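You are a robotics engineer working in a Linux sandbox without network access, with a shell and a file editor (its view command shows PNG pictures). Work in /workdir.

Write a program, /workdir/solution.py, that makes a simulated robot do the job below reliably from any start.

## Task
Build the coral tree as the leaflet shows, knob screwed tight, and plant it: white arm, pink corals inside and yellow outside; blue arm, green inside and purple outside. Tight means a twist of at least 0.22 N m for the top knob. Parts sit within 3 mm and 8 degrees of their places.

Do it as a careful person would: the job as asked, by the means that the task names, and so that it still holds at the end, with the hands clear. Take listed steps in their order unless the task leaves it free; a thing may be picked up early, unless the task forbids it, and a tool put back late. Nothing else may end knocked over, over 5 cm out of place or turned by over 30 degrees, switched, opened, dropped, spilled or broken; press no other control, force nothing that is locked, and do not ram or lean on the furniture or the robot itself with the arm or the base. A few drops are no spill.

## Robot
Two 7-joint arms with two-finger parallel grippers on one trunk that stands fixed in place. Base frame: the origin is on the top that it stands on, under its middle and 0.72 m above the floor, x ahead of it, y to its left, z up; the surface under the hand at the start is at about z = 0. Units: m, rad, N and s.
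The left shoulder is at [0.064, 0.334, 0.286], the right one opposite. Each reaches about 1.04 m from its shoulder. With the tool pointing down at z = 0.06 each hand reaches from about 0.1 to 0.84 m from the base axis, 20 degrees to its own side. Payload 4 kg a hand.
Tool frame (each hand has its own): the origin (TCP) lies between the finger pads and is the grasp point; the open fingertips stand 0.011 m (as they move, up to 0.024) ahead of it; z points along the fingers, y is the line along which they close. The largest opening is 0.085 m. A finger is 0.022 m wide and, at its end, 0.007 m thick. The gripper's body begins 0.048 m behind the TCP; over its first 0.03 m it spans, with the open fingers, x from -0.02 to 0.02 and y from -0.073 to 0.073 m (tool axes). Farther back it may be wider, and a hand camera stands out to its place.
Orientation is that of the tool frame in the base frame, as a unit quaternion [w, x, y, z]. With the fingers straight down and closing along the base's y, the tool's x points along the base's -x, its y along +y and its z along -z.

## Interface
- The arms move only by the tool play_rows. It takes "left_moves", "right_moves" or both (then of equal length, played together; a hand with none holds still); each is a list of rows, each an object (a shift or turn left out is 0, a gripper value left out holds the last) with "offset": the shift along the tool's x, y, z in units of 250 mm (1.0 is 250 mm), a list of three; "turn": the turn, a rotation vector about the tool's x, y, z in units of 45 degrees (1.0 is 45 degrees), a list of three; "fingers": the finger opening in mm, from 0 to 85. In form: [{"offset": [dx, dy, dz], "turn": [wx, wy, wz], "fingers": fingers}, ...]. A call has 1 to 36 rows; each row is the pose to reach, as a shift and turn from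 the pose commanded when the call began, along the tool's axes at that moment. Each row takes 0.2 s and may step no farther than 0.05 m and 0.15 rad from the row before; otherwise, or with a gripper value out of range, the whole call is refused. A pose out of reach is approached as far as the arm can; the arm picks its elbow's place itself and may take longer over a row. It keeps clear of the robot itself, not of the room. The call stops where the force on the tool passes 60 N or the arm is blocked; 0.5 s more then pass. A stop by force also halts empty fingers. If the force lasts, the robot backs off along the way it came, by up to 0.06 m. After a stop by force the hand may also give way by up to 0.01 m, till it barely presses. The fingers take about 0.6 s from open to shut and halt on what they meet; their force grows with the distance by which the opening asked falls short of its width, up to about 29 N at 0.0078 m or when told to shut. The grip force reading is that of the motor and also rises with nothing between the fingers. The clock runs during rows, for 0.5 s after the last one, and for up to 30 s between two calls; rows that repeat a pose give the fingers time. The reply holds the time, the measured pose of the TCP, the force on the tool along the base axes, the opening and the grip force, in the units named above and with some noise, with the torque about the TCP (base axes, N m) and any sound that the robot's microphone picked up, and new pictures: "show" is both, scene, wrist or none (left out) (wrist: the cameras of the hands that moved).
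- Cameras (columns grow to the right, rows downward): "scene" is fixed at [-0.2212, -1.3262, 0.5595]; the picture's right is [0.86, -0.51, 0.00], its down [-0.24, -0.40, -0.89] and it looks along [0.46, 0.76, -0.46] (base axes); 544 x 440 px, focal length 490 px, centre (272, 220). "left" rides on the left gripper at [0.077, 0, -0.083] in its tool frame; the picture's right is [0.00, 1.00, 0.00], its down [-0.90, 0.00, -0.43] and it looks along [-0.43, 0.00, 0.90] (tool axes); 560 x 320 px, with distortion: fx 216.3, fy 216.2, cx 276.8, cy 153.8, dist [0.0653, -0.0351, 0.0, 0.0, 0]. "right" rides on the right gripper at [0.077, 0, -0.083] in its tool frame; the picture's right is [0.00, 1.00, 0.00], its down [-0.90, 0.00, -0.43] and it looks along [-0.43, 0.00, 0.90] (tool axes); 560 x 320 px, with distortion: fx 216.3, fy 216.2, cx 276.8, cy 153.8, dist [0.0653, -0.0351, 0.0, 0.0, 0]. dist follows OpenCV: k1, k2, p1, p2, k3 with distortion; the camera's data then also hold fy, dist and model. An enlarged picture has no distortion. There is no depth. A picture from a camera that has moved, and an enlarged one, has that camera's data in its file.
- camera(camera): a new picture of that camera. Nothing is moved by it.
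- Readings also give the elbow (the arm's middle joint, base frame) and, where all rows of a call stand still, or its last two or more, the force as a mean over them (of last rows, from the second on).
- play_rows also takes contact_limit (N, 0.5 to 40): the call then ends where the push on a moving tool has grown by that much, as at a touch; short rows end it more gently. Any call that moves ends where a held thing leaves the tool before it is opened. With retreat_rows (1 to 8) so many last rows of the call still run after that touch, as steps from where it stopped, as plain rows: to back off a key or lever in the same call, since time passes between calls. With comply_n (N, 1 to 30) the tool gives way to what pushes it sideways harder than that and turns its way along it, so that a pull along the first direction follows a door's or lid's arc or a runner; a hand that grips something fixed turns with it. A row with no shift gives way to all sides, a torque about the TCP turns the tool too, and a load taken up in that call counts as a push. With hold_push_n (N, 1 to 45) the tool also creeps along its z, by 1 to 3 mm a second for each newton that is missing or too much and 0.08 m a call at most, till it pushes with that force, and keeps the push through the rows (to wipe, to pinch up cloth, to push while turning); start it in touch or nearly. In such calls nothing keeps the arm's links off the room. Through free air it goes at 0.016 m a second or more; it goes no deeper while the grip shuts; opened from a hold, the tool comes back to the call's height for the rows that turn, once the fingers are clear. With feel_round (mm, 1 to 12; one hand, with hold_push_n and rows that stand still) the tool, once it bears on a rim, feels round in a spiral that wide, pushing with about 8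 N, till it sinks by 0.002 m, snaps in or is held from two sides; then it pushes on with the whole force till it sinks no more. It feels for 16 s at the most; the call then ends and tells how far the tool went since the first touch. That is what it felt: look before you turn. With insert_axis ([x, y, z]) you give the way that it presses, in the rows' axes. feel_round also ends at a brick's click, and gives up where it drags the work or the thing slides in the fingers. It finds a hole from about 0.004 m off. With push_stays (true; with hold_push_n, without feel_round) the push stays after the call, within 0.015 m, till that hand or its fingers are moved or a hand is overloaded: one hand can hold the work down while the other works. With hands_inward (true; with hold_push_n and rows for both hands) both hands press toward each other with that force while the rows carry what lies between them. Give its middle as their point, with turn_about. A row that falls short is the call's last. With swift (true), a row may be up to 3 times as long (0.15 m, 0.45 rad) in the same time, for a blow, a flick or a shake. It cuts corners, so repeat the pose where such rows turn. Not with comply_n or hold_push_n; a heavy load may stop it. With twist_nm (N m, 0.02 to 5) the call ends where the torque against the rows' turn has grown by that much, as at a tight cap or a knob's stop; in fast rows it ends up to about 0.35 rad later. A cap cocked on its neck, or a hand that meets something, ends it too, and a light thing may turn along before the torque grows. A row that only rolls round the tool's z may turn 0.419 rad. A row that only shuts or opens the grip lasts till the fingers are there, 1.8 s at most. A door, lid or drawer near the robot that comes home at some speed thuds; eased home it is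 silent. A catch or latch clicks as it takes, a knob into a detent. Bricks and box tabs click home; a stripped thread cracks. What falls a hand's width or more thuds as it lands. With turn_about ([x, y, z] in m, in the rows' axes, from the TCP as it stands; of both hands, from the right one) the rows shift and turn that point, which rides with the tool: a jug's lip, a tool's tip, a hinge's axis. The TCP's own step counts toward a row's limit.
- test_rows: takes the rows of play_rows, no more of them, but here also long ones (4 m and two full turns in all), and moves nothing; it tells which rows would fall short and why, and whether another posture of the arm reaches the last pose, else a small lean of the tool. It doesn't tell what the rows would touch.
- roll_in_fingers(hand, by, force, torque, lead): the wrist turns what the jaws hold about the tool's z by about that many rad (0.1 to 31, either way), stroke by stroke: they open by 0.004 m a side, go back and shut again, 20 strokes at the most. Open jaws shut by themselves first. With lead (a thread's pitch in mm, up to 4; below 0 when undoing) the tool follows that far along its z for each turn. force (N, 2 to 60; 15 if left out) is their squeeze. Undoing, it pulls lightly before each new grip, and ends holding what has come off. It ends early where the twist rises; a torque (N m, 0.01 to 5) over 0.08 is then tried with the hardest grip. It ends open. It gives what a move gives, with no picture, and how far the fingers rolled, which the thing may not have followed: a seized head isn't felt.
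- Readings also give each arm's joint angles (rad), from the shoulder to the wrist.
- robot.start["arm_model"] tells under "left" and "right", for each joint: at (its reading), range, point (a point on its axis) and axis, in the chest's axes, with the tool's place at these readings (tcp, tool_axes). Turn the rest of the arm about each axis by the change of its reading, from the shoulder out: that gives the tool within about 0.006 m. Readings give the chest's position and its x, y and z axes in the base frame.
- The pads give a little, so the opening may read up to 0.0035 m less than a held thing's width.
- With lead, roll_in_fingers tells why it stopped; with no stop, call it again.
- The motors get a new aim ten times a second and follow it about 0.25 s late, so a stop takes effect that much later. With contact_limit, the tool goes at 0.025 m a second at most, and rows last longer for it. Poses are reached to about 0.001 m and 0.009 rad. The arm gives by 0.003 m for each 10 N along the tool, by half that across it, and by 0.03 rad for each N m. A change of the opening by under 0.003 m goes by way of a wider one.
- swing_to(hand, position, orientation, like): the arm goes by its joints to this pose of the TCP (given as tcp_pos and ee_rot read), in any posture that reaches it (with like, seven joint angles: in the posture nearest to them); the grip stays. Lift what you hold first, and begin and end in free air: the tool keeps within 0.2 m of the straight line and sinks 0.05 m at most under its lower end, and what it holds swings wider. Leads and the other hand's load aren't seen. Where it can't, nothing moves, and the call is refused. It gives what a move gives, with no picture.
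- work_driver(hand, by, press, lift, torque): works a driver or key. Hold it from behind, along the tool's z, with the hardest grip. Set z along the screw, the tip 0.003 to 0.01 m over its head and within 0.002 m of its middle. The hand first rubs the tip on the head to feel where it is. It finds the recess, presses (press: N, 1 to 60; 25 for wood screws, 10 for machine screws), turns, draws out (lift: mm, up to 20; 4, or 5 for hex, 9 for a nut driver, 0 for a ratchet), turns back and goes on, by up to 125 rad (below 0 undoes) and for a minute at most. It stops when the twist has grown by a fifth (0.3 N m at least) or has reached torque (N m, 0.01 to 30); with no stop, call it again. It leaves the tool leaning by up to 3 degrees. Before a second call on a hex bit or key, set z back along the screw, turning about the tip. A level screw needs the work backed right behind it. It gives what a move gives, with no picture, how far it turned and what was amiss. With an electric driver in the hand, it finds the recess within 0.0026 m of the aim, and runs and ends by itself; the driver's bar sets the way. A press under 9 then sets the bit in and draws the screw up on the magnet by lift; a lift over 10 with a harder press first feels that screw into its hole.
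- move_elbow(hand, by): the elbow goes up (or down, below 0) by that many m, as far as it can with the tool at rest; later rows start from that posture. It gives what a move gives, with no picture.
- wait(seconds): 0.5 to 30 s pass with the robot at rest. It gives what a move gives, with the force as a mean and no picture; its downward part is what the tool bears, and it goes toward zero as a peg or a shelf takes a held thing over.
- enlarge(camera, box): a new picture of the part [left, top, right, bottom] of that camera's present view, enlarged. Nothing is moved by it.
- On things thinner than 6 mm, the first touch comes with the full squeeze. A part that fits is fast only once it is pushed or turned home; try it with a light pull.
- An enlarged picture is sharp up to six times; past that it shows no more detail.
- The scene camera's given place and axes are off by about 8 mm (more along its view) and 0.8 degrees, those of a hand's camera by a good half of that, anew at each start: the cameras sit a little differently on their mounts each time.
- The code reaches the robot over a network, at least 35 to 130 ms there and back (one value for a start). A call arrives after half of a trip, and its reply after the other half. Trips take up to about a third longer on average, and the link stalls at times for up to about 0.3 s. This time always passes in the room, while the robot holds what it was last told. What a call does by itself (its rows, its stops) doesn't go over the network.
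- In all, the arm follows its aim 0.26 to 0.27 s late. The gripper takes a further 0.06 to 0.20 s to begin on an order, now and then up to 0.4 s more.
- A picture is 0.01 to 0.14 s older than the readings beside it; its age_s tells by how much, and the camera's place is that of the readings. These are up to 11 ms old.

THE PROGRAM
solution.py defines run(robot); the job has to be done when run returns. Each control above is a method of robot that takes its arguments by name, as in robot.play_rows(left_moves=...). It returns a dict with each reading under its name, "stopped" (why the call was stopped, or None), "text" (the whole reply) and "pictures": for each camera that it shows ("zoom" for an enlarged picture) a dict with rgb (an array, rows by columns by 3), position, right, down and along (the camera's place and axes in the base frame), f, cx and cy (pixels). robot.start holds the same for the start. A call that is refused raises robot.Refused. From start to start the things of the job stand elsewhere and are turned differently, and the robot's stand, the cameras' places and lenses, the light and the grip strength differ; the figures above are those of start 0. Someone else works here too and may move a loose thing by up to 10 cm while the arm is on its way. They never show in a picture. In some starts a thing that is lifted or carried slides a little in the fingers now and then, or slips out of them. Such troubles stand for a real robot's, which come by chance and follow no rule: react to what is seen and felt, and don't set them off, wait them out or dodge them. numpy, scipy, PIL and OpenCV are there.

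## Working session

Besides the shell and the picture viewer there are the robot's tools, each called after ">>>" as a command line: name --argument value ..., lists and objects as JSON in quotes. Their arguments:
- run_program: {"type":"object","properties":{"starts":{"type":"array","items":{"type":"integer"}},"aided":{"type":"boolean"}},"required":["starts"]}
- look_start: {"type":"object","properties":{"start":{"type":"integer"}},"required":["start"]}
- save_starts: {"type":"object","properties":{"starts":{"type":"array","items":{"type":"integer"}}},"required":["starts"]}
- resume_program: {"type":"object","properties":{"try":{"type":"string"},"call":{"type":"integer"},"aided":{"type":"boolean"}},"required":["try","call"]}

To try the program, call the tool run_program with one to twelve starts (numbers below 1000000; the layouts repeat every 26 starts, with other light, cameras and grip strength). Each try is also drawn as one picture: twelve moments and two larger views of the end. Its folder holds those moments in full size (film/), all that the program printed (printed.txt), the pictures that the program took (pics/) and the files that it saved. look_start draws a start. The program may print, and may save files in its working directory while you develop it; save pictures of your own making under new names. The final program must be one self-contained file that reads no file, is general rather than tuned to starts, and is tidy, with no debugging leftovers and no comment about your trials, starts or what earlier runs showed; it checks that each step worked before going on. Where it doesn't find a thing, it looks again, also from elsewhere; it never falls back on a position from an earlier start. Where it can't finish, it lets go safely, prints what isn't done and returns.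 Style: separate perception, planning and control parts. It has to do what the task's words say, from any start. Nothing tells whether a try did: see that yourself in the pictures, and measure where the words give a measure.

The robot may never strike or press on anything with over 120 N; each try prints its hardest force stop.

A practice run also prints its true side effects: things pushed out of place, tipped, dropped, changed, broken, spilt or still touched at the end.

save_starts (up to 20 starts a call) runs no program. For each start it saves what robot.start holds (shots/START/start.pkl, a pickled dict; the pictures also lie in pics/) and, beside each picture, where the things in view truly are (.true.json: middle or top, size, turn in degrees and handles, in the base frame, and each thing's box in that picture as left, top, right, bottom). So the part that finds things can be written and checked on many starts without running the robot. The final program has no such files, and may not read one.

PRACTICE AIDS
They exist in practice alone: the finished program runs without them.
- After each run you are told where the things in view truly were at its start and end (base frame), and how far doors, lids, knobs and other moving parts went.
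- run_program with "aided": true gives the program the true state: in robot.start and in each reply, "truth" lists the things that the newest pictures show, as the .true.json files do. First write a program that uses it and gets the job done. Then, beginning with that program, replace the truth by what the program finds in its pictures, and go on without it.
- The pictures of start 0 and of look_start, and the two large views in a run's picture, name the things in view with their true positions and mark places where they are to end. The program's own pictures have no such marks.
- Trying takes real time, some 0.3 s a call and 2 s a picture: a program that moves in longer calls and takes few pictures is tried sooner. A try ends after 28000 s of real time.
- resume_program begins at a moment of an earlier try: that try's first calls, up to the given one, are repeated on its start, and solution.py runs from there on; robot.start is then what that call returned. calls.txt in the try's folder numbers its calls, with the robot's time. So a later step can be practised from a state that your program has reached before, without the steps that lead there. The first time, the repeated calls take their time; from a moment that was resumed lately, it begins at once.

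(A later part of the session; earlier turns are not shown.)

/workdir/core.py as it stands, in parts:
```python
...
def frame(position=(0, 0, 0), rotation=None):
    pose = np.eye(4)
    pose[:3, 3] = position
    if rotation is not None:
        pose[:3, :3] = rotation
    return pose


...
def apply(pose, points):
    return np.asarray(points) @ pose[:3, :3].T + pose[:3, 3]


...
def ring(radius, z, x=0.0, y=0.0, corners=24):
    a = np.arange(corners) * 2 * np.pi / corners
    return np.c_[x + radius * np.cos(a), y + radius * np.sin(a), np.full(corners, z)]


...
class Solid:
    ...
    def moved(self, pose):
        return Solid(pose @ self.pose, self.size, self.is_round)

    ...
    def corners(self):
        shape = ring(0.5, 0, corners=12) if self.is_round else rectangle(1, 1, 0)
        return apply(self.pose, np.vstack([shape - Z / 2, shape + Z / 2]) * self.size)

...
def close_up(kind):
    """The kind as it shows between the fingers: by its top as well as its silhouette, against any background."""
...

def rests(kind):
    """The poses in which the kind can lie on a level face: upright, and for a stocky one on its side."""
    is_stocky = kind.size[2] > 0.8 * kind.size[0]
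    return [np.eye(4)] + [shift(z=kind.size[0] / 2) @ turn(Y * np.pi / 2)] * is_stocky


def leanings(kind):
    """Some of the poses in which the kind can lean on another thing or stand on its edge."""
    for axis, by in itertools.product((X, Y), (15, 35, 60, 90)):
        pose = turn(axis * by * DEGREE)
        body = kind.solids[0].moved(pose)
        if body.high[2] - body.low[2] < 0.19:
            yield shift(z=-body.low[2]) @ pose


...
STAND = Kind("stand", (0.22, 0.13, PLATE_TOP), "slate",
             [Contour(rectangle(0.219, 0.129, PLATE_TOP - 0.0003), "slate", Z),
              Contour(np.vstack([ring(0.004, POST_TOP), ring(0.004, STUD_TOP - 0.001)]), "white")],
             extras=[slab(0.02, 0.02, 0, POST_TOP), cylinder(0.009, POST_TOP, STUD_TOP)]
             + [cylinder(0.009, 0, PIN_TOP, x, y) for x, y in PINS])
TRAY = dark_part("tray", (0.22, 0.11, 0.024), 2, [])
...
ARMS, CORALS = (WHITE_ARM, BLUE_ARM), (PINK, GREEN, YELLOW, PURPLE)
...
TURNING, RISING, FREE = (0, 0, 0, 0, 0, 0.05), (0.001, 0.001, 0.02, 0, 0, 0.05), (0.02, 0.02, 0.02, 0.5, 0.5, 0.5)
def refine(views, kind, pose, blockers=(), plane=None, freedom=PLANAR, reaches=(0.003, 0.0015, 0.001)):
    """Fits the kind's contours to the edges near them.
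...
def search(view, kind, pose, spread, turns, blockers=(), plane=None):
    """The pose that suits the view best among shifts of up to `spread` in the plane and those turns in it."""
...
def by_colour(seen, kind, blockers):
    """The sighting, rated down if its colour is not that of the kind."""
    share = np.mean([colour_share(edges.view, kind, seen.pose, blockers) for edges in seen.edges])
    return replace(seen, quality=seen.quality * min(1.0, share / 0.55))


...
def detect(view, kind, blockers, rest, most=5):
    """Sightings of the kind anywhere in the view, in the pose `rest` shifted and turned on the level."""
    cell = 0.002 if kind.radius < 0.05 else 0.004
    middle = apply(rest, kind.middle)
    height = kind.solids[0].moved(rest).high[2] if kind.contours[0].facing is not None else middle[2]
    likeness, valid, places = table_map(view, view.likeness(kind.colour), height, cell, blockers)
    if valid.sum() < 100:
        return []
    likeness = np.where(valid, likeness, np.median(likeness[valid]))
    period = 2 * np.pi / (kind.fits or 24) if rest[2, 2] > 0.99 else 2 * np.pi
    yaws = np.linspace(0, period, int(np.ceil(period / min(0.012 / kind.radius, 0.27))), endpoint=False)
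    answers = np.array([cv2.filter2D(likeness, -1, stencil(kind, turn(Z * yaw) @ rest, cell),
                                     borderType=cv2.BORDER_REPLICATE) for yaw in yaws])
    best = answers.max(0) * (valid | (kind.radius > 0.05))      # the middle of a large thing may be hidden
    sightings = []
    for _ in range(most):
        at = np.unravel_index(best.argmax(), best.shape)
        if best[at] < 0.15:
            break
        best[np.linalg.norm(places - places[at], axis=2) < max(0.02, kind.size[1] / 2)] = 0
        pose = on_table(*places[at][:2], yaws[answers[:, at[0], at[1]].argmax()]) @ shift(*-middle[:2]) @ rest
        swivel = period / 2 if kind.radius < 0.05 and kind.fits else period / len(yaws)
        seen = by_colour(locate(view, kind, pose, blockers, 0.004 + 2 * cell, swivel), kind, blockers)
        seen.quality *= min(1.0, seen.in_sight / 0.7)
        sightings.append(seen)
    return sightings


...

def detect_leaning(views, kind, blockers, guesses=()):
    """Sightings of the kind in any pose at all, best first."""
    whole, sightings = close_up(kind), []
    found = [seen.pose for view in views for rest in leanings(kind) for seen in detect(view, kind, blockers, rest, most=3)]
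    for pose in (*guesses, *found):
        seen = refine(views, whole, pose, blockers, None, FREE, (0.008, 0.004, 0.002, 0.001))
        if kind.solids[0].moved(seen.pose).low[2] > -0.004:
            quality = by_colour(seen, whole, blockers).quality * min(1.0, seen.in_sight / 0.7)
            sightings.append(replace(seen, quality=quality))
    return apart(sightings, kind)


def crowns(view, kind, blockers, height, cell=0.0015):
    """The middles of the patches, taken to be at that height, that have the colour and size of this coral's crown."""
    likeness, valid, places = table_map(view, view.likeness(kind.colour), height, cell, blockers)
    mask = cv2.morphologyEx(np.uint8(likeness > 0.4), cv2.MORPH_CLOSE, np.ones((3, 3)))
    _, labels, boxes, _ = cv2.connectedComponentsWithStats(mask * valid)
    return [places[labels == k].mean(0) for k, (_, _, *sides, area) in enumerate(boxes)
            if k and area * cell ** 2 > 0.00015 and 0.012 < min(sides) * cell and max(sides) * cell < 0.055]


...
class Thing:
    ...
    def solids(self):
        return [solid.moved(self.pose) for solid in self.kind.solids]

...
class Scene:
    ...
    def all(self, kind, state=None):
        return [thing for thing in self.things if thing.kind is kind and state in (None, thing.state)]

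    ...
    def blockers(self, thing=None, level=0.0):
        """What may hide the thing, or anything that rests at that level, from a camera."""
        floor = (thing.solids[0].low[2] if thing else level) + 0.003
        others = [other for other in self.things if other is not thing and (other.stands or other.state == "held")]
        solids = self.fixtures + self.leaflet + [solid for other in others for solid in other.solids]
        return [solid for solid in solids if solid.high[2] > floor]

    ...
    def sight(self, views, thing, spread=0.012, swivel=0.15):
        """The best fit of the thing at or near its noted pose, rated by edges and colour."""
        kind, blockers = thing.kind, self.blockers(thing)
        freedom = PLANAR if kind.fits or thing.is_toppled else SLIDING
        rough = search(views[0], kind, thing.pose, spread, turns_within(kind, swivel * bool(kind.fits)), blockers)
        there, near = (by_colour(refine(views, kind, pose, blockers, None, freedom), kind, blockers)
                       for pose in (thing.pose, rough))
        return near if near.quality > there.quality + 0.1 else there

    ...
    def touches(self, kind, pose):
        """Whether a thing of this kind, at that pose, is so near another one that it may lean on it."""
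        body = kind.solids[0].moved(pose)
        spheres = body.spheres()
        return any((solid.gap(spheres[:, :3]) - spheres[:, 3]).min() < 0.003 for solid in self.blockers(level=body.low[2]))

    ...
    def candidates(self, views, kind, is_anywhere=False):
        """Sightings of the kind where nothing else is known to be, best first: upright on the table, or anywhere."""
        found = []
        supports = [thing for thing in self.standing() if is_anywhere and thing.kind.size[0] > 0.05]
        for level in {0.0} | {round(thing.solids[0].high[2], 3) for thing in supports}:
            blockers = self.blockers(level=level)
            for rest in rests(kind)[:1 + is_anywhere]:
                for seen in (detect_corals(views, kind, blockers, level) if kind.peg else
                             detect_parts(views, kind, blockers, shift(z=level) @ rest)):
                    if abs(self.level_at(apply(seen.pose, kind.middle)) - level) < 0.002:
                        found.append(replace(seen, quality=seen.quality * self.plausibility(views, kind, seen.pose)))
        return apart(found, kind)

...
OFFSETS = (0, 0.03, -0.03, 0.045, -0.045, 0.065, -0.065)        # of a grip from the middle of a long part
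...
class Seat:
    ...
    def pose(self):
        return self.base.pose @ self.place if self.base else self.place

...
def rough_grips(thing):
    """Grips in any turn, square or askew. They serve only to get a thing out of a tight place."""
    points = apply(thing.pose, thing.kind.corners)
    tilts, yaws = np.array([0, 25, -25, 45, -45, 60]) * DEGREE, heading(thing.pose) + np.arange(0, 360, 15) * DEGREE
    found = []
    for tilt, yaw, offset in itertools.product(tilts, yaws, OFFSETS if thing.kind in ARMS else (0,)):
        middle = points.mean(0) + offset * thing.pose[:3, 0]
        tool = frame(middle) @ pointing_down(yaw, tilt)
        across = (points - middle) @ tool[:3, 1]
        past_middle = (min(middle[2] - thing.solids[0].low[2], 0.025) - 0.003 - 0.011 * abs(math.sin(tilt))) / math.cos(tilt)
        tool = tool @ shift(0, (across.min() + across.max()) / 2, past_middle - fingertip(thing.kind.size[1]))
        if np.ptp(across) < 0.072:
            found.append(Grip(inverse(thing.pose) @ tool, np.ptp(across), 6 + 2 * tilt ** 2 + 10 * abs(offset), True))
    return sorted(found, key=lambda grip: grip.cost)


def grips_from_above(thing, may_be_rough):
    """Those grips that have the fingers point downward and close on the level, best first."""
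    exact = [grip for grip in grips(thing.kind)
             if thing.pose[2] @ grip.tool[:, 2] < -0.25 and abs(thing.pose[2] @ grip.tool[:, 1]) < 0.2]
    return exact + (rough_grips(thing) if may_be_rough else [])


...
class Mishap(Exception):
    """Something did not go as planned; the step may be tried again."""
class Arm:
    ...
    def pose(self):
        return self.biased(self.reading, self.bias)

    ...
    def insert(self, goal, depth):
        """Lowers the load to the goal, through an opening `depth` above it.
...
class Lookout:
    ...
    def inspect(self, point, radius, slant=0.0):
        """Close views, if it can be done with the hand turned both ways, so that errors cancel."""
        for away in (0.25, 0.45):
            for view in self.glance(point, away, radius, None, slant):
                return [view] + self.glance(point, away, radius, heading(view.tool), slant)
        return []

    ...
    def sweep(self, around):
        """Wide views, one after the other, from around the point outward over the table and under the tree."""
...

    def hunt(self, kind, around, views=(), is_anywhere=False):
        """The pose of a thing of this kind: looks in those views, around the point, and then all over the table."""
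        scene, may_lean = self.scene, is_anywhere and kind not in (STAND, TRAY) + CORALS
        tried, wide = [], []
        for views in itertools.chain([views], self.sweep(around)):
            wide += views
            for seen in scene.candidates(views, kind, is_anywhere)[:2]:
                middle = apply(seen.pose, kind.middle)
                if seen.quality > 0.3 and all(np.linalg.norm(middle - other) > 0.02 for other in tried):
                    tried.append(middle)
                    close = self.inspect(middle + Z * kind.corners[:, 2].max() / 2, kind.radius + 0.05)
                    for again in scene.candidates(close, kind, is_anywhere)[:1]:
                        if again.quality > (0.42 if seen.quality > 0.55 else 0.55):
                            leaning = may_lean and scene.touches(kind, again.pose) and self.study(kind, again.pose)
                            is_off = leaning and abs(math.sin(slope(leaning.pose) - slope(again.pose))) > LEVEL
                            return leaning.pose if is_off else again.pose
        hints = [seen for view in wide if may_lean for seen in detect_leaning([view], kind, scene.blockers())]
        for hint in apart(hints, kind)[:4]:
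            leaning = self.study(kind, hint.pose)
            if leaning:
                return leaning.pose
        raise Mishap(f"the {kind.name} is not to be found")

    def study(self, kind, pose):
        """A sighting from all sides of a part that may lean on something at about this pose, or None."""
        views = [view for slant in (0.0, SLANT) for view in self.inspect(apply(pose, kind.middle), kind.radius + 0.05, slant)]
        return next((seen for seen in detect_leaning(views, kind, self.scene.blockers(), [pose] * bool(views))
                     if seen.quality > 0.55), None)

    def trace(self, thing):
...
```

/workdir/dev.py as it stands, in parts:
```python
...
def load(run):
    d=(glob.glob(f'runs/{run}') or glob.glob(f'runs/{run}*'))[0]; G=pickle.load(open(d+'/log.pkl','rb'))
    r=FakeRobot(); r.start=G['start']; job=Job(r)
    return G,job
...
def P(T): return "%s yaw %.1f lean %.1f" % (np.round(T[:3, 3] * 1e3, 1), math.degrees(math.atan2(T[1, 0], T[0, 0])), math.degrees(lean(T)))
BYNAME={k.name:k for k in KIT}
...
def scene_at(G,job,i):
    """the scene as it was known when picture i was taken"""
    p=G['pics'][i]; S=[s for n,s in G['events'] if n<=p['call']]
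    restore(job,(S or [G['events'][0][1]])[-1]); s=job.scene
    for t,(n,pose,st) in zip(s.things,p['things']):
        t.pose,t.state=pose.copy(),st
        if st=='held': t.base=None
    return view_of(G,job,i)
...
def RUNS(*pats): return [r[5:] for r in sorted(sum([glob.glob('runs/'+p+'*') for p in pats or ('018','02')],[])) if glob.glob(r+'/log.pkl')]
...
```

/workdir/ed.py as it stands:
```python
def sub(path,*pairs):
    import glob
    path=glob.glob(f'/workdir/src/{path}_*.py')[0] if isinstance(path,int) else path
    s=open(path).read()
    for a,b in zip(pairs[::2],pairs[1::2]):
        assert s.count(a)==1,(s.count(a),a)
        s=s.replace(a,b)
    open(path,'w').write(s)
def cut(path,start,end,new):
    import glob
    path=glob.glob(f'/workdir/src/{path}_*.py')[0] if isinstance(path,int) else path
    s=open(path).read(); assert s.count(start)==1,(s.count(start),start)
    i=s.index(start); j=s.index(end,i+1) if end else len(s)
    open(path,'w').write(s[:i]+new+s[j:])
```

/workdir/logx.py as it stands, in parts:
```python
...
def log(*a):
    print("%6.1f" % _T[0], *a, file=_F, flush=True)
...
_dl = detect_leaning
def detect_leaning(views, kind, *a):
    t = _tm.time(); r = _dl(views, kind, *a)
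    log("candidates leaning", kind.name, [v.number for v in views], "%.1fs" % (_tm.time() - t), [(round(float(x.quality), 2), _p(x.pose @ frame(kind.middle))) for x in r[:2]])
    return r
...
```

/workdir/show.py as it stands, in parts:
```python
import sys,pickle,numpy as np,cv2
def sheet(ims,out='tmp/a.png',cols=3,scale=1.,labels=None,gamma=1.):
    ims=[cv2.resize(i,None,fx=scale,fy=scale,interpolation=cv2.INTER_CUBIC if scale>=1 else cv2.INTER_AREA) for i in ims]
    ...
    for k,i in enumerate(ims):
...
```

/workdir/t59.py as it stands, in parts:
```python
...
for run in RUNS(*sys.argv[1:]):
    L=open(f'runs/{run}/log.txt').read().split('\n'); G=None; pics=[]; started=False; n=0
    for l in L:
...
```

View /workdir/tmp/a.png

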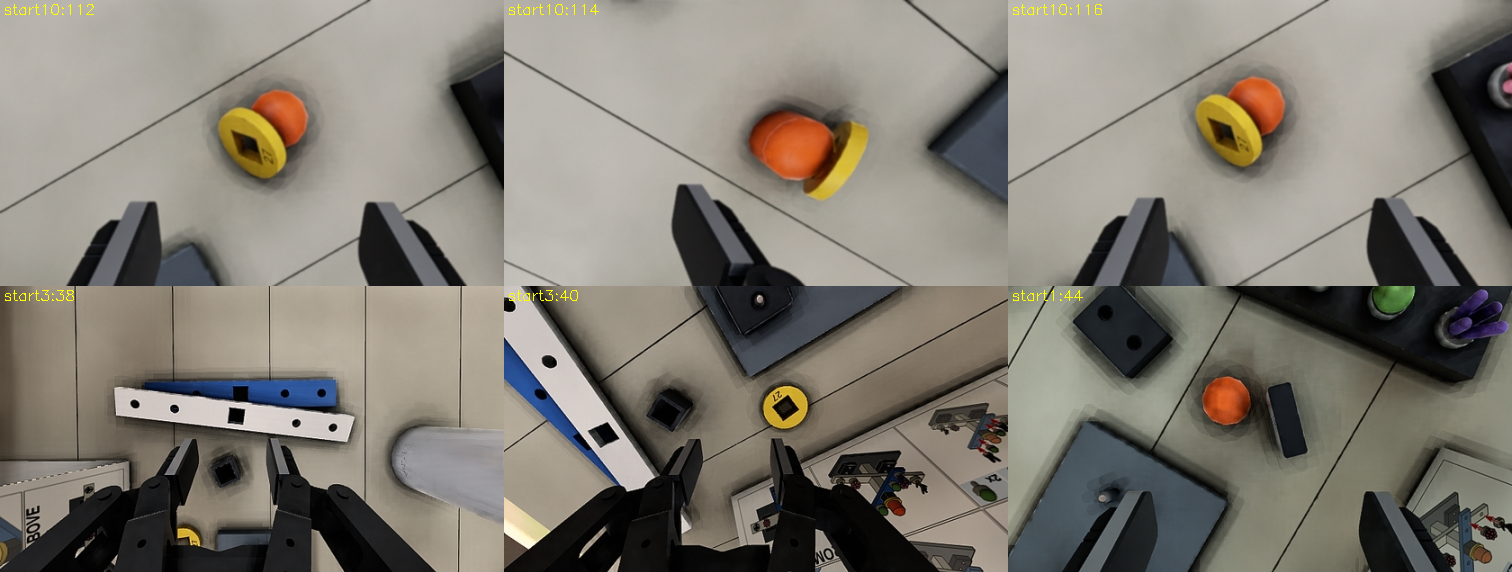

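```bash
cd /workdir && cat > tmp/e.py <<'EOF'
import sys; sys.path.insert(0,'/workdir')
from ed import *
sub(2,'''    for axis, by in itertools.product((X, Y), (15, 35, 60, 90)):''','''    axes = (X, Y) if kind.fits == 2 else ring(1, 0, corners=12)[:3] if kind.is_round and kind.fits else (X,)
    for axis, by in itertools.product(axes, (5, 15, 35, 60, 90)):''')
sub(3,'''for seen in detect(view, kind, blockers, rest, most=3)]''','''for seen in detect(view, whole, blockers, rest, most=3)]''',
'''    height = kind.solids[0].moved(rest).high[2] if kind.contours[0].facing is not None else middle[2]
''','''    shows_top = kind.contours[0].facing is not None and abs(rest[2, :3]).max() > 0.999
    height = kind.solids[0].moved(rest).high[2] if shows_top else middle[2]
''','''rest[2, 2] > 0.99 else''','''rest[2, 2] > 0.999 else''')
sub(4,'''        kind, blockers = thing.kind, self.blockers(thing)
''','''        kind, blockers = close_up(thing.kind) if thing.is_toppled else thing.kind, self.blockers(thing)
''')
sub(5,'''             if thing.pose[2] @ grip.tool[:, 2] < -0.25 and abs(thing.pose[2] @ grip.tool[:, 1]) < 0.2]''',
'''             if thing.pose[2] @ grip.tool[:, 2] < -0.25 and abs(thing.pose[2] @ grip.tool[:, 1]) < most]''',
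'''    """Those grips that have the fingers point downward and close on the level, best first."""
''','''    """Those grips that have the fingers point downward and close about on the level, best first."""
    most = 0.2 if thing.kind.is_round else 0.5
''',
'''    for tilt, yaw, offset in itertools.product(tilts, yaws, OFFSETS if thing.kind in ARMS else (0,)):''',
'''    holds = list(itertools.product(OFFSETS, (0.025, 0.003))) if thing.kind in ARMS else [(0, 0.025)]
    found = []
    for tilt, yaw, (offset, deepest) in itertools.product(tilts, yaws, holds):''',
'''    found = []
    holds''','''    holds''',
'''        past_middle = (min(middle[2] - thing.solids[0].low[2], 0.025) - 0.003 - 0.011 * abs(math.sin(tilt))) / math.cos(tilt)
''','''        depth = min(middle[2] - thing.solids[0].low[2] - 0.003, deepest)
        past_middle = (depth - 0.011 * abs(math.sin(tilt))) / math.cos(tilt)
''')
cut(7,'''    def hunt(self''','''    def study''','''    def hunt(self, kind, around, views=(), is_anywhere=False):
        """The pose of a thing of this kind: looks in those views, around the point, and then all over the table."""
        scene, may_lean = self.scene, is_anywhere and kind not in (STAND, TRAY) + CORALS
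        tried, wide = [], []
        for views in itertools.chain([views], self.sweep(around)):
            wide += views
            for seen in scene.candidates(views, kind, is_anywhere)[:2]:
                middle = apply(seen.pose, kind.middle)
                if seen.quality > 0.3 and all(np.linalg.norm(middle - other) > 0.02 for other in tried):
                    tried.append(middle)
                    close = self.inspect(middle + Z * kind.corners[:, 2].max() / 2, kind.radius + 0.05)
                    for again in scene.candidates(close, kind, is_anywhere)[:1]:
                        if again.quality > (0.42 if seen.quality > 0.55 else 0.55):
                            leaning = may_lean and scene.touches(kind, again.pose) and self.study(kind, again.pose)
                            is_raised = leaning and top_of(kind, leaning.pose) > top_of(kind, again.pose) + 0.005
                            return leaning.pose if is_raised else again.pose
        for view in wide if may_lean else ():
            for hint in detect_leaning([view], kind, scene.blockers())[:1]:
                leaning = hint.quality > 0.45 and self.study(kind, hint.pose)
                if leaning:
                    return leaning.pose
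        raise Mishap(f"the {kind.name} is not to be found")

''')
sub(2,'''def rests(kind):''','''def top_of(kind, pose):
    return apply(pose, kind.corners)[:, 2].max()


def rests(kind):''')
EOF
python tmp/e.py && python build.py logx.py && cat > t60.py <<'EOF'
# replay the logged leaning fits
from dev import *
import re
for run in RUNS(*sys.argv[2:]):
    G=None; n={}
    for l in open(f'runs/{run}/log.txt'):
        m=re.search(r'candidates leaning (\w+ \w+) (\[[\d, ]*\]) (\S+)s (.*)',l)
        if m and eval(sys.argv[1],dict(n=len(eval(m[2])),k=m[1])):
            if G is None: G,job=load(run)
            n[m[1]]=n.get(m[1],0)+len(eval(m[2]))
            if n[m[1]]>8: continue
            kind=BYNAME[m[1]]; views=[scene_at(G,job,i) for i in eval(m[2])]; t=time.time()
            F=detect_leaning(views,kind,job.scene.blockers())
            print(run[4:],m[1],m[2],re.sub(' +',' ',m[4].split("')")[0]+' | %.1fs '%(time.time()-t)+str(['%.2f %s'%(f.quality,P(f.pose@frame(kind.middle))) for f in F[:1]])),flush=True)
EOF
(python t60.py "n>1" 033 > tmp/o1.txt 2>&1 &) ; python t60.py "n==1" 033; sleep 150; cat tmp/o1.txt
```

```text
start1 ballast weight [17] [(0.8, '[ 357.6 -328.4 24.8] yaw -45.4 lean 92.9 | 5.6s ['0.80 [ 357.6 -328.4 24.8] yaw -45.4 lean 92.9']
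start1 ballast weight [22] [(0.81, '[ 358.6 -333.2 29.5] yaw 115.3 lean 89.4 | 5.3s ['0.81 [ 358.6 -333.2 29.5] yaw 115.3 lean 89.4']
start1 ballast weight [23] [(0.41, '[200.5 225. 30.5] yaw 168.6 lean 58.7 | 4.9s ['0.42 [201.1 237.8 29.2] yaw 174.9 lean 57.1']
start1 ballast weight [24] [(0.73, '[298.3 -91.5 32.1] yaw 177.8 lean 47.1 | 5.9s ['0.73 [298.3 -91.5 32.1] yaw 177.8 lean 47.1']
start1 ballast weight [27] [(0.71, '[ 356.3 -338.6 36.2] yaw -112.9 lean 71.3 | 5.8s ['0.71 [ 356.3 -338.6 36.2] yaw -112.9 lean 71.3']
start1 ballast weight [28] [(0.41, '[408.5 -41.8 29.8] yaw 69.9 lean 87.4 | 5.2s ['0.41 [408.5 -41.8 29.8] yaw 69.9 lean 87.4']
start1 ballast weight [29] [(0.8, '[280.2 -81.9 22.5] yaw 177.6 lean 40.1 | 5.7s ['0.81 [277.1 -82.3 22.9] yaw 177.6 lean 40.2']
start1 ballast weight [30] [(0.82, '[ 347.4 -347.3 29.2] yaw -137.5 lean 57.0 | 6.0s ['0.82 [ 347.4 -347.3 29.2] yaw -137.5 lean 57.0']
start10 ballast weight [17] [(0.74, '[ 430.4 -169.4 22.8] yaw 128.1 lean 10.9 | 6.1s ['0.74 [ 430.4 -169.5 23. ] yaw 128.0 lean 10.7']
start10 ballast weight [20] [(0.73, '[ 429. -169.8 25. ] yaw 128.1 lean 12.2 | 5.9s ['0.73 [ 429. -169.8 25.5] yaw 128.0 lean 12.0']
start10 ballast weight [21] [(0.88, '[ 431.5 -169.2 13.8] yaw -51.9 lean 11.1 | 6.0s ['0.88 [ 431.9 -169. 13.1] yaw -52.1 lean 10.6']
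start10 ballast weight [24] [(0.84, '[ 430.8 -169.2 14.6] yaw 127.9 lean 11.0 | 5.9s ['0.84 [ 432.2 -170.4 12.8] yaw -52.0 lean 10.3']
start10 ballast weight [27] [(0.88, '[ 430.6 -169.8 14.2] yaw -51.5 lean 9.7 | 5.6s ['0.88 [ 430.5 -170. 14.1] yaw 128.5 lean 10.0']
start10 ballast weight [28] [(0.75, '[ 430.2 -170.2 17.6] yaw 127.9 lean 11.6 | 6.3s ['0.74 [ 430.2 -170.1 17.3] yaw -51.5 lean 12.7']
start10 ballast weight [29] [(0.84, '[282.1 268.6 25.5] yaw 76.1 lean 41.2 | 3.8s ['0.84 [281.8 268.6 25.5] yaw 75.2 lean 41.2']
start10 ballast weight [30] [(0.53, '[267.4 542.6 25.1] yaw 178.1 lean 63.2 | 4.8s ['0.53 [267.4 542.6 25.1] yaw 178.1 lean 63.2']
start10 number tag [96] [(0.76, '[238. 4.7 20.2] yaw 102.8 lean 45.3 | 6.1s ['0.79 [237.1 8.3 20.3] yaw 7.5 lean 51.0']
start10 number tag [97] [(0.77, '[236.6 9.6 22.8] yaw -101.0 lean 104.7 | 4.9s ['0.49 [234.9 14.3 29.5] yaw 10.7 lean 99.6']
start10 number tag [98] [(0.51, '[233.5 9.6 23.8] yaw -73.9 lean 92.5 | 6.1s ['0.64 [230.7 9.3 23.8] yaw -159.6 lean 99.7']
start10 number tag [99] [] | 1.6s []
start10 number tag [100] [] | 2.9s []
start10 number tag [101] [(0.42, '[237.6 -1.7 25.1] yaw -72.0 lean 104.3 | 5.6s ['0.61 [229.8 -8.2 23. ] yaw 149.3 lean 83.8']
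start10 number tag [102] [(0.2, '[233.7 11.9 24.3] yaw -167.7 lean 85.3 | 2.3s ['0.19 [245.4 19.2 32.7] yaw 142.8 lean 90.0']
start10 number tag [103] [(0.1, '[224.2 9.3 23.2] yaw 178.5 lean 96.1 | 2.4s ['0.10 [208.7 16.7 30. ] yaw 131.5 lean 91.3']
start1 ballast weight [40, 41, 42, 43] [(0.2, '[ 213.2 -1056.4 34.7] yaw -96.8 lean 61.0 | 34.6s ['0.19 [ 214.5 -1056.2 35.2] yaw -92.2 lean 61.0']
start1 ballast weight [44, 45, 46, 47] [(0.78, '[ 359.6 -333.1 30.3] yaw 126.2 lean 89.9 | 37.9s ['0.78 [ 359.6 -333.1 30.3] yaw 126.2 lean 89.9']
start1 white arm [68, 69, 70, 71] [(0.96, '[ 285. -818.6 18. ] yaw 70.4 lean 4.4 | 14.1s ['0.96 [ 285. -818.6 18. ] yaw 70.4 lean 4.4']
start1 number tag [110, 111, 112, 113] [(0.9, '[ 361.6 -427.9 13.2] yaw 127.5 lean 23.3 | 41.6s ['0.90 [ 361.6 -427.9 13.2] yaw 127.5 lean 23.3']
start10 ballast weight [39, 40, 41, 42] [(0.63, '[ 430.3 -170.4 15. ] yaw -52.4 lean 10.8 | 35.2s ['0.63 [ 430.3 -170.3 15. ] yaw 127.7 lean 10.8']
start10 white arm [64, 65, 66, 67] [(0.89, '[ 295.9 -485.6 17.9] yaw 36.7 lean 6.0 | 11.8s ['0.89 [ 295.9 -485.6 17.9] yaw 36.7 lean 5.9']
start10 number tag [112, 113, 114, 115] [(0.29, '[236. 12.8 23.1] yaw -35.5 lean 96.4 | 31.3s ['0.48 [237.2 8.3 20.8] yaw 13.3 lean 50.6']
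start10 number tag [116, 117, 118, 119] [(0.7, '[237.8 5.3 22.9] yaw 13.4 lean 61.1 | 33.4s ['0.69 [237.9 5.3 22.9] yaw 11.5 lean 61.2']
```

```bash
cd /workdir && cat > tmp/e.py <<'EOF'
import sys; sys.path.insert(0,'/workdir')
from ed import *
cut(3,'def detect_leaning','def crowns','''def detect_leaning(views, kind, blockers, guesses=()):
    """The best sighting of the kind in any pose at all, or None."""
    whole = close_up(kind)

    def fits(poses, reaches):
        found = [by_colour(refine(views, whole, pose, blockers, None, FREE, reaches), whole, blockers) for pose in poses]
        return sorted((replace(seen, quality=seen.quality * min(1.0, seen.in_sight / 0.7)) for seen in found
                       if kind.solids[0].moved(seen.pose).low[2] > -0.003 - reaches[-1]), key=lambda s: -s.quality)

    starts = [seen.pose for view in views for rest in leanings(kind) for seen in detect(view, whole, blockers, rest, most=3)]
    rough = fits([*guesses, *starts], (0.008, 0.003))[:8] if views else []
    return next(iter(fits([seen.pose for seen in rough], (0.004, 0.004, 0.003, 0.002, 0.001))), None)


''')
sub(7,'''            for hint in detect_leaning([view], kind, scene.blockers())[:1]:
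                leaning = hint.quality > 0.45 and self.study(kind, hint.pose)
                if leaning:
                    return leaning.pose
''','''            hint = detect_leaning([view], kind, scene.blockers())
            leaning = hint and hint.quality > 0.45 and self.study(kind, hint.pose)
            if leaning:
                return leaning.pose
''','''        return next((seen for seen in detect_leaning(views, kind, self.scene.blockers(), [pose] * bool(views))
                     if seen.quality > 0.55), None)
''','''        seen = detect_leaning(views, kind, self.scene.blockers(), [pose])
        return seen if seen and seen.quality > 0.5 else None
''')
sub('/workdir/logx.py','for x in r[:2]])','for x in [r] if x])')
sub('/workdir/t60.py','for f in F[:1]','for f in [F] if f')
EOF
python tmp/e.py && python build.py logx.py dropl.py; (python t60.py "n>1" 033_start1 > tmp/o1.txt 2>&1 &) ; python t60.py "n==1 and 'ball' not in k" 033 | cut -c1-22,60-; python t60.py "n>1" 033_start3;  sleep 100; cat tmp/o1.txt
```

```text
start10 number tag [96lean 45.3 | 8.5s ['0.71 [238. 13.7 33.6] yaw -149.9 lean 94.9']
start10 number tag [970 lean 104.7 | 6.1s ['0.51 [234.6 14.7 29.1] yaw 15.2 lean 101.2']
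start10 number tag [98 lean 92.5 | 9.9s ['0.63 [230.3 9.4 24.6] yaw -160.6 lean 99.9']
start10 number tag [99
start10 number tag [10
start10 number tag [10.0 lean 104.3 | 10.6s ['0.62 [236.5 -14. 30.8] yaw 146.9 lean 79.6']
start10 number tag [10.7 lean 85.3 | 2.8s ['0.19 [226. 21.2 22.7] yaw -40.1 lean 103.5']
start10 number tag [10 lean 96.1 | 3.4s ['0.08 [209. 18. 30.2] yaw 135.1 lean 89.8']
start3 ballast weight [20, 21, 22, 23] [(0.59, '[ 202.2 -177.3 15.9] yaw 142.9 lean 14.1 | 60.6s ['0.58 [ 202.2 -177.4 15.8] yaw 142.8 lean 13.9']
start3 white arm [38, 39, 40, 41] [(0.91, '[ 326.5 -393. 15.7] yaw 172.9 lean 13.3 | 17.1s ['0.91 [ 326.5 -393. 15.7] yaw 172.9 lean 13.3']
start3 white arm [45, 46, 47, 48] [(0.92, '[ 326.6 -392.9 15.6] yaw 172.9 lean 12.3 | 12.5s ['0.92 [ 326.6 -392.9 15.6] yaw 172.9 lean 12.3']
start1 ballast weight [40, 41, 42, 43] [(0.2, '[ 213.2 -1056.4 34.7] yaw -96.8 lean 61.0 | 53.4s ['0.20 [ 215.9 -1056.2 35.2] yaw -90.7 lean 61.0']
start1 ballast weight [44, 45, 46, 47] [(0.78, '[ 359.6 -333.1 30.3] yaw 126.2 lean 89.9 | 60.0s ['0.78 [ 359.6 -333.1 30.3] yaw 126.3 lean 89.9']
start1 white arm [68, 69, 70, 71] [(0.96, '[ 285. -818.6 18. ] yaw 70.4 lean 4.4 | 15.4s ['0.95 [ 285. -818.6 18. ] yaw 70.4 lean 4.3']
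start1 number tag [110, 111, 112, 113] [(0.9, '[ 361.6 -427.9 13.2] yaw 127.5 lean 23.3 | 36.5s ['0.89 [ 361.6 -427.9 13.2] yaw 42.4 lean 23.3']
start10 ballast weight [39, 40, 41, 42] [(0.63, '[ 430.3 -170.4 15. ] yaw -52.4 lean 10.8 | 34.1s ['0.63 [ 430.3 -170.4 15.1] yaw -52.4 lean 10.8']
start10 white arm [64, 65, 66, 67] [(0.89, '[ 295.9 -485.6 17.9] yaw 36.7 lean 6.0 | 11.0s ['0.89 [ 295.9 -485.6 17.9] yaw 36.7 lean 5.9']
start17 white arm [41, 42, 43, 44] [(0.94, '[ 220.5 -430.7 18.1] yaw 38.1 lean 5.1 | 21.1s ['0.94 [ 220.5 -430.7 18.1] yaw 38.1 lean 5.1']
start3 ballast weight [20, 21, 22, 23] [(0.59, '[ 202.2 -177.3 15.9] yaw 142.9 lean 14.1 | 55.0s ['0.59 [ 202.1 -177.4 15.9] yaw 142.8 lean 14.0']
start3 white arm [38, 39, 40, 41] [(0.91, '[ 326.5 -393. 15.7] yaw 172.9 lean 13.3 | 22.8s ['0.91 [ 326.5 -393. 15.7] yaw 172.9 lean 13.3']
start3 white arm [45, 46, 47, 48] [(0.92, '[ 326.6 -392.9 15.6] yaw 172.9 lean 12.3 | 23.2s ['0.92 [ 326.6 -392.9 15.6] yaw 172.9 lean 12.2']
```

```bash
cd /workdir && sleep 60; grep -a "start10 number" tmp/o1.txt | tr -d '\0' | cut -c1-200; pkill -f t60.py; cat mkres.py; sed -n '218,226p' runs/032_start260/calls.txt | cut -c1-120
```

```text
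start10 number tag [112, 113, 114, 115] [(0.29, '[236. 12.8 23.1] yaw -35.5 lean 96.4 | 28.6s ['0.48 [237.3 8.3 20.8] yaw 13.5 lean 50.7']
start10 number tag [116, 117, 118, 119] [(0.7, '[237.8 5.3 22.9] yaw 13.4 lean 61.1 | 29.3s ['0.30 [236. 15.5 30.6] yaw -0.4 lean 88.3']
"""mkres.py RUN EVENT_PATTERN SEED -> resx.py (state embedded); prints the call to resume at"""
import pickle,sys,base64,zlib
run,pat,seed=sys.argv[1:4]
G=pickle.load(open(f'runs/{run}/log.pkl','rb')); F=[l for l in open(f'runs/{run}/log.txt') if 'FETCH' in l]
k=next(i for i,l in enumerate(F) if pat in l); n,S=G['events'][k]
st=dict(G['start']); st['pictures']={s:{**p,'rgb':p['rgb']*0} for s,p in st['pictures'].items()}
blob=base64.b64encode(zlib.compress(pickle.dumps((st,S))))
open('resx.py','w').write(f'''
import base64 as _b, zlib as _z
_ST, _S = _pk.loads(_z.decompress(_b.b64decode({blob!r})))
_SEED = {seed}
_ga = _Spy.__getattr__
def _ga2(s, n):
    return {{**_ST, **{{k: v for k, v in s._r.start.items() if k.startswith(("left_", "right_"))}}}} if n == "start" else _ga(s, n)
_Spy.__getattr__ = _ga2
def _survey(self):
    s, S, B = self.scene, _S, {{k.name: k for k in KIT}}
    s.things = [Thing(B[n], p.copy(), None, st) for n, p, b, st in S["things"]]
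    for t, (n, p, b, st) in zip(s.things, S["things"]): t.base = None if b is None else s.things[b]
    s.span = S["span"]; s.leaflet = [Solid(*x) for x in S["leaflet"]]; s.unknown = [Solid(*x) for x in S["unknown"]]
    for a, (c, parked, bias, aim) in zip(self.arms, S["arms"]):
        a.camera.__dict__.update(c); a.is_parked, a.bias, a.aim = parked, bias, aim
        a.read(a.robot.wait(seconds=0.5))
    _JOB[0].is_tight = bool(s.all(KNOB, "fitted"))
    if "_RNG" in globals(): _RNG.append(np.random.default_rng(_SEED))
Lookout.survey = _survey
''')
print(F[k][:100],'call',n)
218 496.9 s play_rows
219 498.3 s play_rows
220 499.5 s play_rows
221 502.6 s swing_to
222 503.9 s play_rows
223 505.4 s play_rows
224 510.9 s swing_to
225 511.9 s wait
226 512.0 s enlarge
```

```bash
cd /workdir && ls && wc -l src/* && ls runs | tail -8 && cat build.py && cat ed.py
```

```text
ba0.py
build.py
core.py
dev.py
dropc.py
dropl.py
dropx.py
e1.py
ed.py
ev.sh
evl.sh
fit.py
lg.sh
logx.py
mkres.py
mks2.py
mkscenes.py
mock.py
mont.py
ov.py
ov2.py
pics
rect.py
resx.py
rsurvey.py
runs
scenes
seg.sh
sh.py
shots
show.py
solution.py
src
st.py
start0
t1.py
t10.py
t11.py
t12.py
t13.py
t14.py
t15.py
t16.py
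t17.py
t18.py
t19.py
t2.py
t20.py
t21.py
t22.py
t23.py
t24.py
t25.py
t26.py
t27.py
t28.py
t29.py
t3.py
t30.py
t31.py
t32.py
t33.py
t34.py
t35.py
t36.py
t37.py
t38.py
t39.py
t4.py
t40.py
t41.py
t42.py
t43.py
t44.py
t45.py
t46.py
t47.py
t48.py
t49.py
t5.py
t50.py
t51.py
t52.py
t53.py
t54.py
t55.py
t56.py
t57.py
t58.py
t59.py
t6.py
t60.py
t7.py
t8.py
t9.py
tmp
topview.py
xlib.py
   187 src/1_geometry.py
   249 src/2_kit.py
   478 src/3_perception.py
   337 src/4_scene.py
   526 src/5_planning.py
   208 src/6_control.py
   365 src/7_job.py
  2350 total
032_start273
032_start274
032_start276
032_start278
033_start1
033_start10
033_start17
033_start3
import glob,sys
src=''.join(open(f).read() for f in sorted(glob.glob('/workdir/src/[0-9]_*.py'))).rstrip('\n')+'\n'
open('/workdir/core.py','w').write(src)
for extra in sys.argv[1:]:
    src+='\n\n'+open(extra).read()
open('/workdir/solution.py','w').write(src)
import ast,builtins,importlib,numpy,re
core=importlib.import_module('core'); text=open('/workdir/core.py').read(); tree=ast.parse(text)
N=list(ast.walk(tree))
stored={n.id for n in N if isinstance(n,ast.Name) and isinstance(n.ctx,ast.Store)}|{n.arg for n in N if isinstance(n,ast.arg)}
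defs={n.name for n in N if isinstance(n,(ast.FunctionDef,ast.ClassDef))}
import symtable
def walk(t):
    for s in t.get_symbols():
        if t.get_name()!='top' and s.is_global() and s.is_referenced() and not hasattr(core,s.get_name()) and not hasattr(builtins,s.get_name()): print('UNDEFINED',s.get_name(),'in',t.get_name())
        if 0 and s.is_local() and not s.is_referenced() and not s.get_name().startswith(('_','.','self')) and not any(s.get_name() in d.get_identifiers() for d in desc(t)): print('unused local',s.get_name(),'in',t.get_name())
    for c in t.get_children(): walk(c)
def desc(t): return [d for c in t.get_children() for d in [c]+desc(c)]
walk(symtable.symtable(text,'core','exec'))
own={n.attr for n in N if isinstance(n,ast.Attribute) and isinstance(n.ctx,ast.Store)}|defs|{n.target.id for n in N if isinstance(n,ast.AnnAssign)}|{'NORMALS'}
lib=set().union(*map(dir,(numpy,numpy.linalg,numpy.ndarray,core.cv2,core.math,core.itertools,core.Rotation,list,dict,set,str)))|{'start','Refused','play_rows','swing_to','enlarge','roll_in_fingers','wait','x','camera','test_rows'}
used={n.attr for n in N if isinstance(n,ast.Attribute) and isinstance(n.ctx,ast.Load)}
for a in used-own-lib: print('UNKNOWN ATTRIBUTE',a)
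used|={n.id for n in N if isinstance(n,ast.Name) and isinstance(n.ctx,ast.Load)}
tops={t.id for n in tree.body if isinstance(n,ast.Assign) for x in n.targets for t in ast.walk(x) if isinstance(t,ast.Name)}
u=(own|tops)-used-{'run','__init__','__post_init__'}
if u: print('unused:',*sorted(u))
def sub(path,*pairs):
    import glob
    path=glob.glob(f'/workdir/src/{path}_*.py')[0] if isinstance(path,int) else path
    s=open(path).read()
    for a,b in zip(pairs[::2],pairs[1::2]):
        assert s.count(a)==1,(s.count(a),a)
        s=s.replace(a,b)
    open(path,'w').write(s)
def cut(path,start,end,new):
    import glob
    path=glob.glob(f'/workdir/src/{path}_*.py')[0] if isinstance(path,int) else path
    s=open(path).read(); assert s.count(start)==1,(s.count(start),start)
    i=s.index(start); j=s.index(end,i+1) if end else len(s)
    open(path,'w').write(s[:i]+new+s[j:])
```

```bash
cd /workdir && grep -n "def detect_leaning" -A60 src/3_perception.py; cat t60.py; cat dropl.py
```

```text
413:def detect_leaning(views, kind, blockers, guesses=()):
414-    """The best sighting of the kind in any pose at all, or None."""
415-    whole = close_up(kind)
416-
417-    def fits(poses, reaches):
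418-        found = [by_colour(refine(views, whole, pose, blockers, None, FREE, reaches), whole, blockers) for pose in poses]
419-        return sorted((replace(seen, quality=seen.quality * min(1.0, seen.in_sight / 0.7)) for seen in found
420-                       if kind.solids[0].moved(seen.pose).low[2] > -0.003 - reaches[-1]), key=lambda s: -s.quality)
421-
422-    starts = [seen.pose for view in views for rest in leanings(kind) for seen in detect(view, whole, blockers, rest, most=3)]
423-    rough = fits([*guesses, *starts], (0.008, 0.003))[:8] if views else []
424-    return next(iter(fits([seen.pose for seen in rough], (0.004, 0.004, 0.003, 0.002, 0.001))), None)
425-
426-
427-def crowns(view, kind, blockers, height, cell=0.0015):
428-    """The middles of the patches, taken to be at that height, that have the colour and size of this coral's crown."""
429-    likeness, valid, places = table_map(view, view.likeness(kind.colour), height, cell, blockers)
430-    mask = cv2.morphologyEx(np.uint8(likeness > 0.4), cv2.MORPH_CLOSE, np.ones((3, 3)))
431-    _, labels, boxes, _ = cv2.connectedComponentsWithStats(mask * valid)
432-    return [places[labels == k].mean(0) for k, (_, _, *sides, area) in enumerate(boxes)
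433-            if k and area * cell ** 2 > 0.00015 and 0.012 < min(sides) * cell and max(sides) * cell < 0.055]
434-
435-
436-def detect_corals(views, kind, blockers, level):
437-    """Sightings of the coral on a face of that height. It lies on its side if disc and peg show beside the crown."""
438-    def lying(view, crown, tilt):
439-        on_rim = frame(crown * (1, 1, 0) + Z * (level + 0.014)) @ shift(x=0.004 - kind.extras[0].pose[2, 3])
440-        own = turn(Y * tilt) @ shift(z=-0.005)
441-        pose = search(view, kind, on_rim @ own, 0.008, np.arange(0, 360, 10) * DEGREE, blockers, frame(crown))
442-        return refine(views, kind, pose, blockers, pose @ inverse(own), ROCKING)
443-
444-    for view in views:
445-        for crown in crowns(view, kind, blockers, level + 0.02):
446-            seen = max((lying(view, crown, tilt * DEGREE) for tilt in (62, 76, 90, 104, 118)), key=lambda s: s.quality)
447-            upright = Sighting(frame(crown * (1, 1, 0) + Z * (level + kind.peg)), 0.7, seen.edges)
448-            yield replace(seen, quality=seen.quality + 0.3) if seen.quality > 0.52 else upright
449-
450-
451-def fit_camera(camera, groups, starts, are_known):
452-    """Finds the camera's seat on its mount. Each group holds one thing's sightings; gives the things' poses.
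453-
454-    `starts` holds their poses so far, which are known well if another camera has measured them.
455-    """
456-    mount_errors = (0.004, 0.004, 0.008, 0.008, 0.008, 0.008)
457-    thing_errors = np.tile((2e-5, 2e-5, 2e-4, 0.0003) if are_known else (1, 1, 1, 0.0003), len(groups))
458-
459-    def poses_of(values):
460-        return [pose @ on_table(*own[:3]) for pose, own in zip(starts, values[6:].reshape(-1, 4))]
461-
462-    def misses(values):
463-        seat, rows = twist(values[:6]), []
464-        for group, pose, swell in zip(groups, poses_of(values), values[9::4]):
465-            for sighting in group:
466-                edges = sighting.edges[0]
467-                off = edges.misses(pose, edges.view.given @ seat) / edges.view.scale(pose[:3, 3]) + swell
468-                rows.append(off[edges.trust > 0.6])
469-        return np.concatenate(rows)
470-
471-    def costs(values):
472-        off = np.r_[misses(values) / 0.0004, values[6:] / thing_errors]
473-        return np.r_[0.5 * off / np.sqrt(1 + np.hypot(1, off)), values[:6] / mount_errors]     # outliers count for less
# replay the logged leaning fits
from dev import *
import re
for run in RUNS(*sys.argv[2:]):
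    G=None; n={}
    for l in open(f'runs/{run}/log.txt'):
        m=re.search(r'candidates leaning (\w+ \w+) (\[[\d, ]*\]) (\S+)s (.*)',l)
        if m and eval(sys.argv[1],dict(n=len(eval(m[2])),k=m[1])):
            if G is None: G,job=load(run)
            n[m[1]]=n.get(m[1],0)+len(eval(m[2]))
            if n[m[1]]>8: continue
            kind=BYNAME[m[1]]; views=[scene_at(G,job,i) for i in eval(m[2])]; t=time.time()
            F=detect_leaning(views,kind,job.scene.blockers())
            print(run[4:],m[1],m[2],re.sub(' +',' ',m[4].split("')")[0]+' | %.1fs '%(time.time()-t)+str(['%.2f %s'%(f.quality,P(f.pose@frame(kind.middle))) for f in [F] if f])),flush=True)
_f2 = Job.fetch; _DONE = set(); _RNG = []
def _fetch2(j, p):
    if p.thing.kind is KNOB and p.seat.base: raise RuntimeError("enough")
    _f2(j, p)
    t, arm, sc = p.thing, p.arm, j.scene
    if not _RNG: _RNG.append(np.random.default_rng(int(_tm.time())))
    rng = _RNG[0]
    if t.kind in _DONE or t.kind not in (WEIGHT, WHITE_ARM, BLUE_ARM, TAG): return
    _DONE.add(t.kind)
    room = j.planner.room(arm)
    for _ in range(3000):
        o = rng.choice([x for x in sc.lying_about() if x.kind not in (TAG,)] + sc.all(STAND) * 2)
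        body = o.solids[0]; a = rng.uniform(0, 6.28); d = np.array([math.cos(a), math.sin(a), 0])
        r = next(r for r in np.arange(0, .3, .001) if body.gap(o.middle + r * d) > 0)
        edge = o.middle + r * d
        if t.kind in ARMS and rng.uniform() < .5:
            c, yaw = edge + d * rng.uniform(.02, .08), a + rng.uniform(-.2, .2) + np.pi * rng.integers(2)
        elif t.kind in ARMS:
            c, yaw = edge + d * rng.uniform(.003, .010), a + np.pi / 2 + np.pi * rng.integers(2)
        else:
            c, yaw = edge + d * rng.uniform(.003, .014), rng.uniform(0, 6.28)
        pose = on_table(*c[:2], yaw, body.high[2] + rng.uniform(.012, .03)); tool = pose @ inverse(arm.in_hand)
        way = straight(shift(z=.08) @ tool, tool)
        if way_cost(arm, room, way, arm.opening + .02) < 2 and room.hand_cost([tool], 0) < 9 and room.load_passes(t.kind, [w @ arm.in_hand for w in way], .005): break
    else:
        return
    j.pilot.travel(arm, way[0]); arm.go(tool)
    log('!! FORCED', t.kind.name, 'on', o.kind.name, _p(pose))
    arm.set_fingers(arm.opening + .02); arm.go(way[0])
    arm.set_fingers(0.0)
Job.fetch = _fetch2
```

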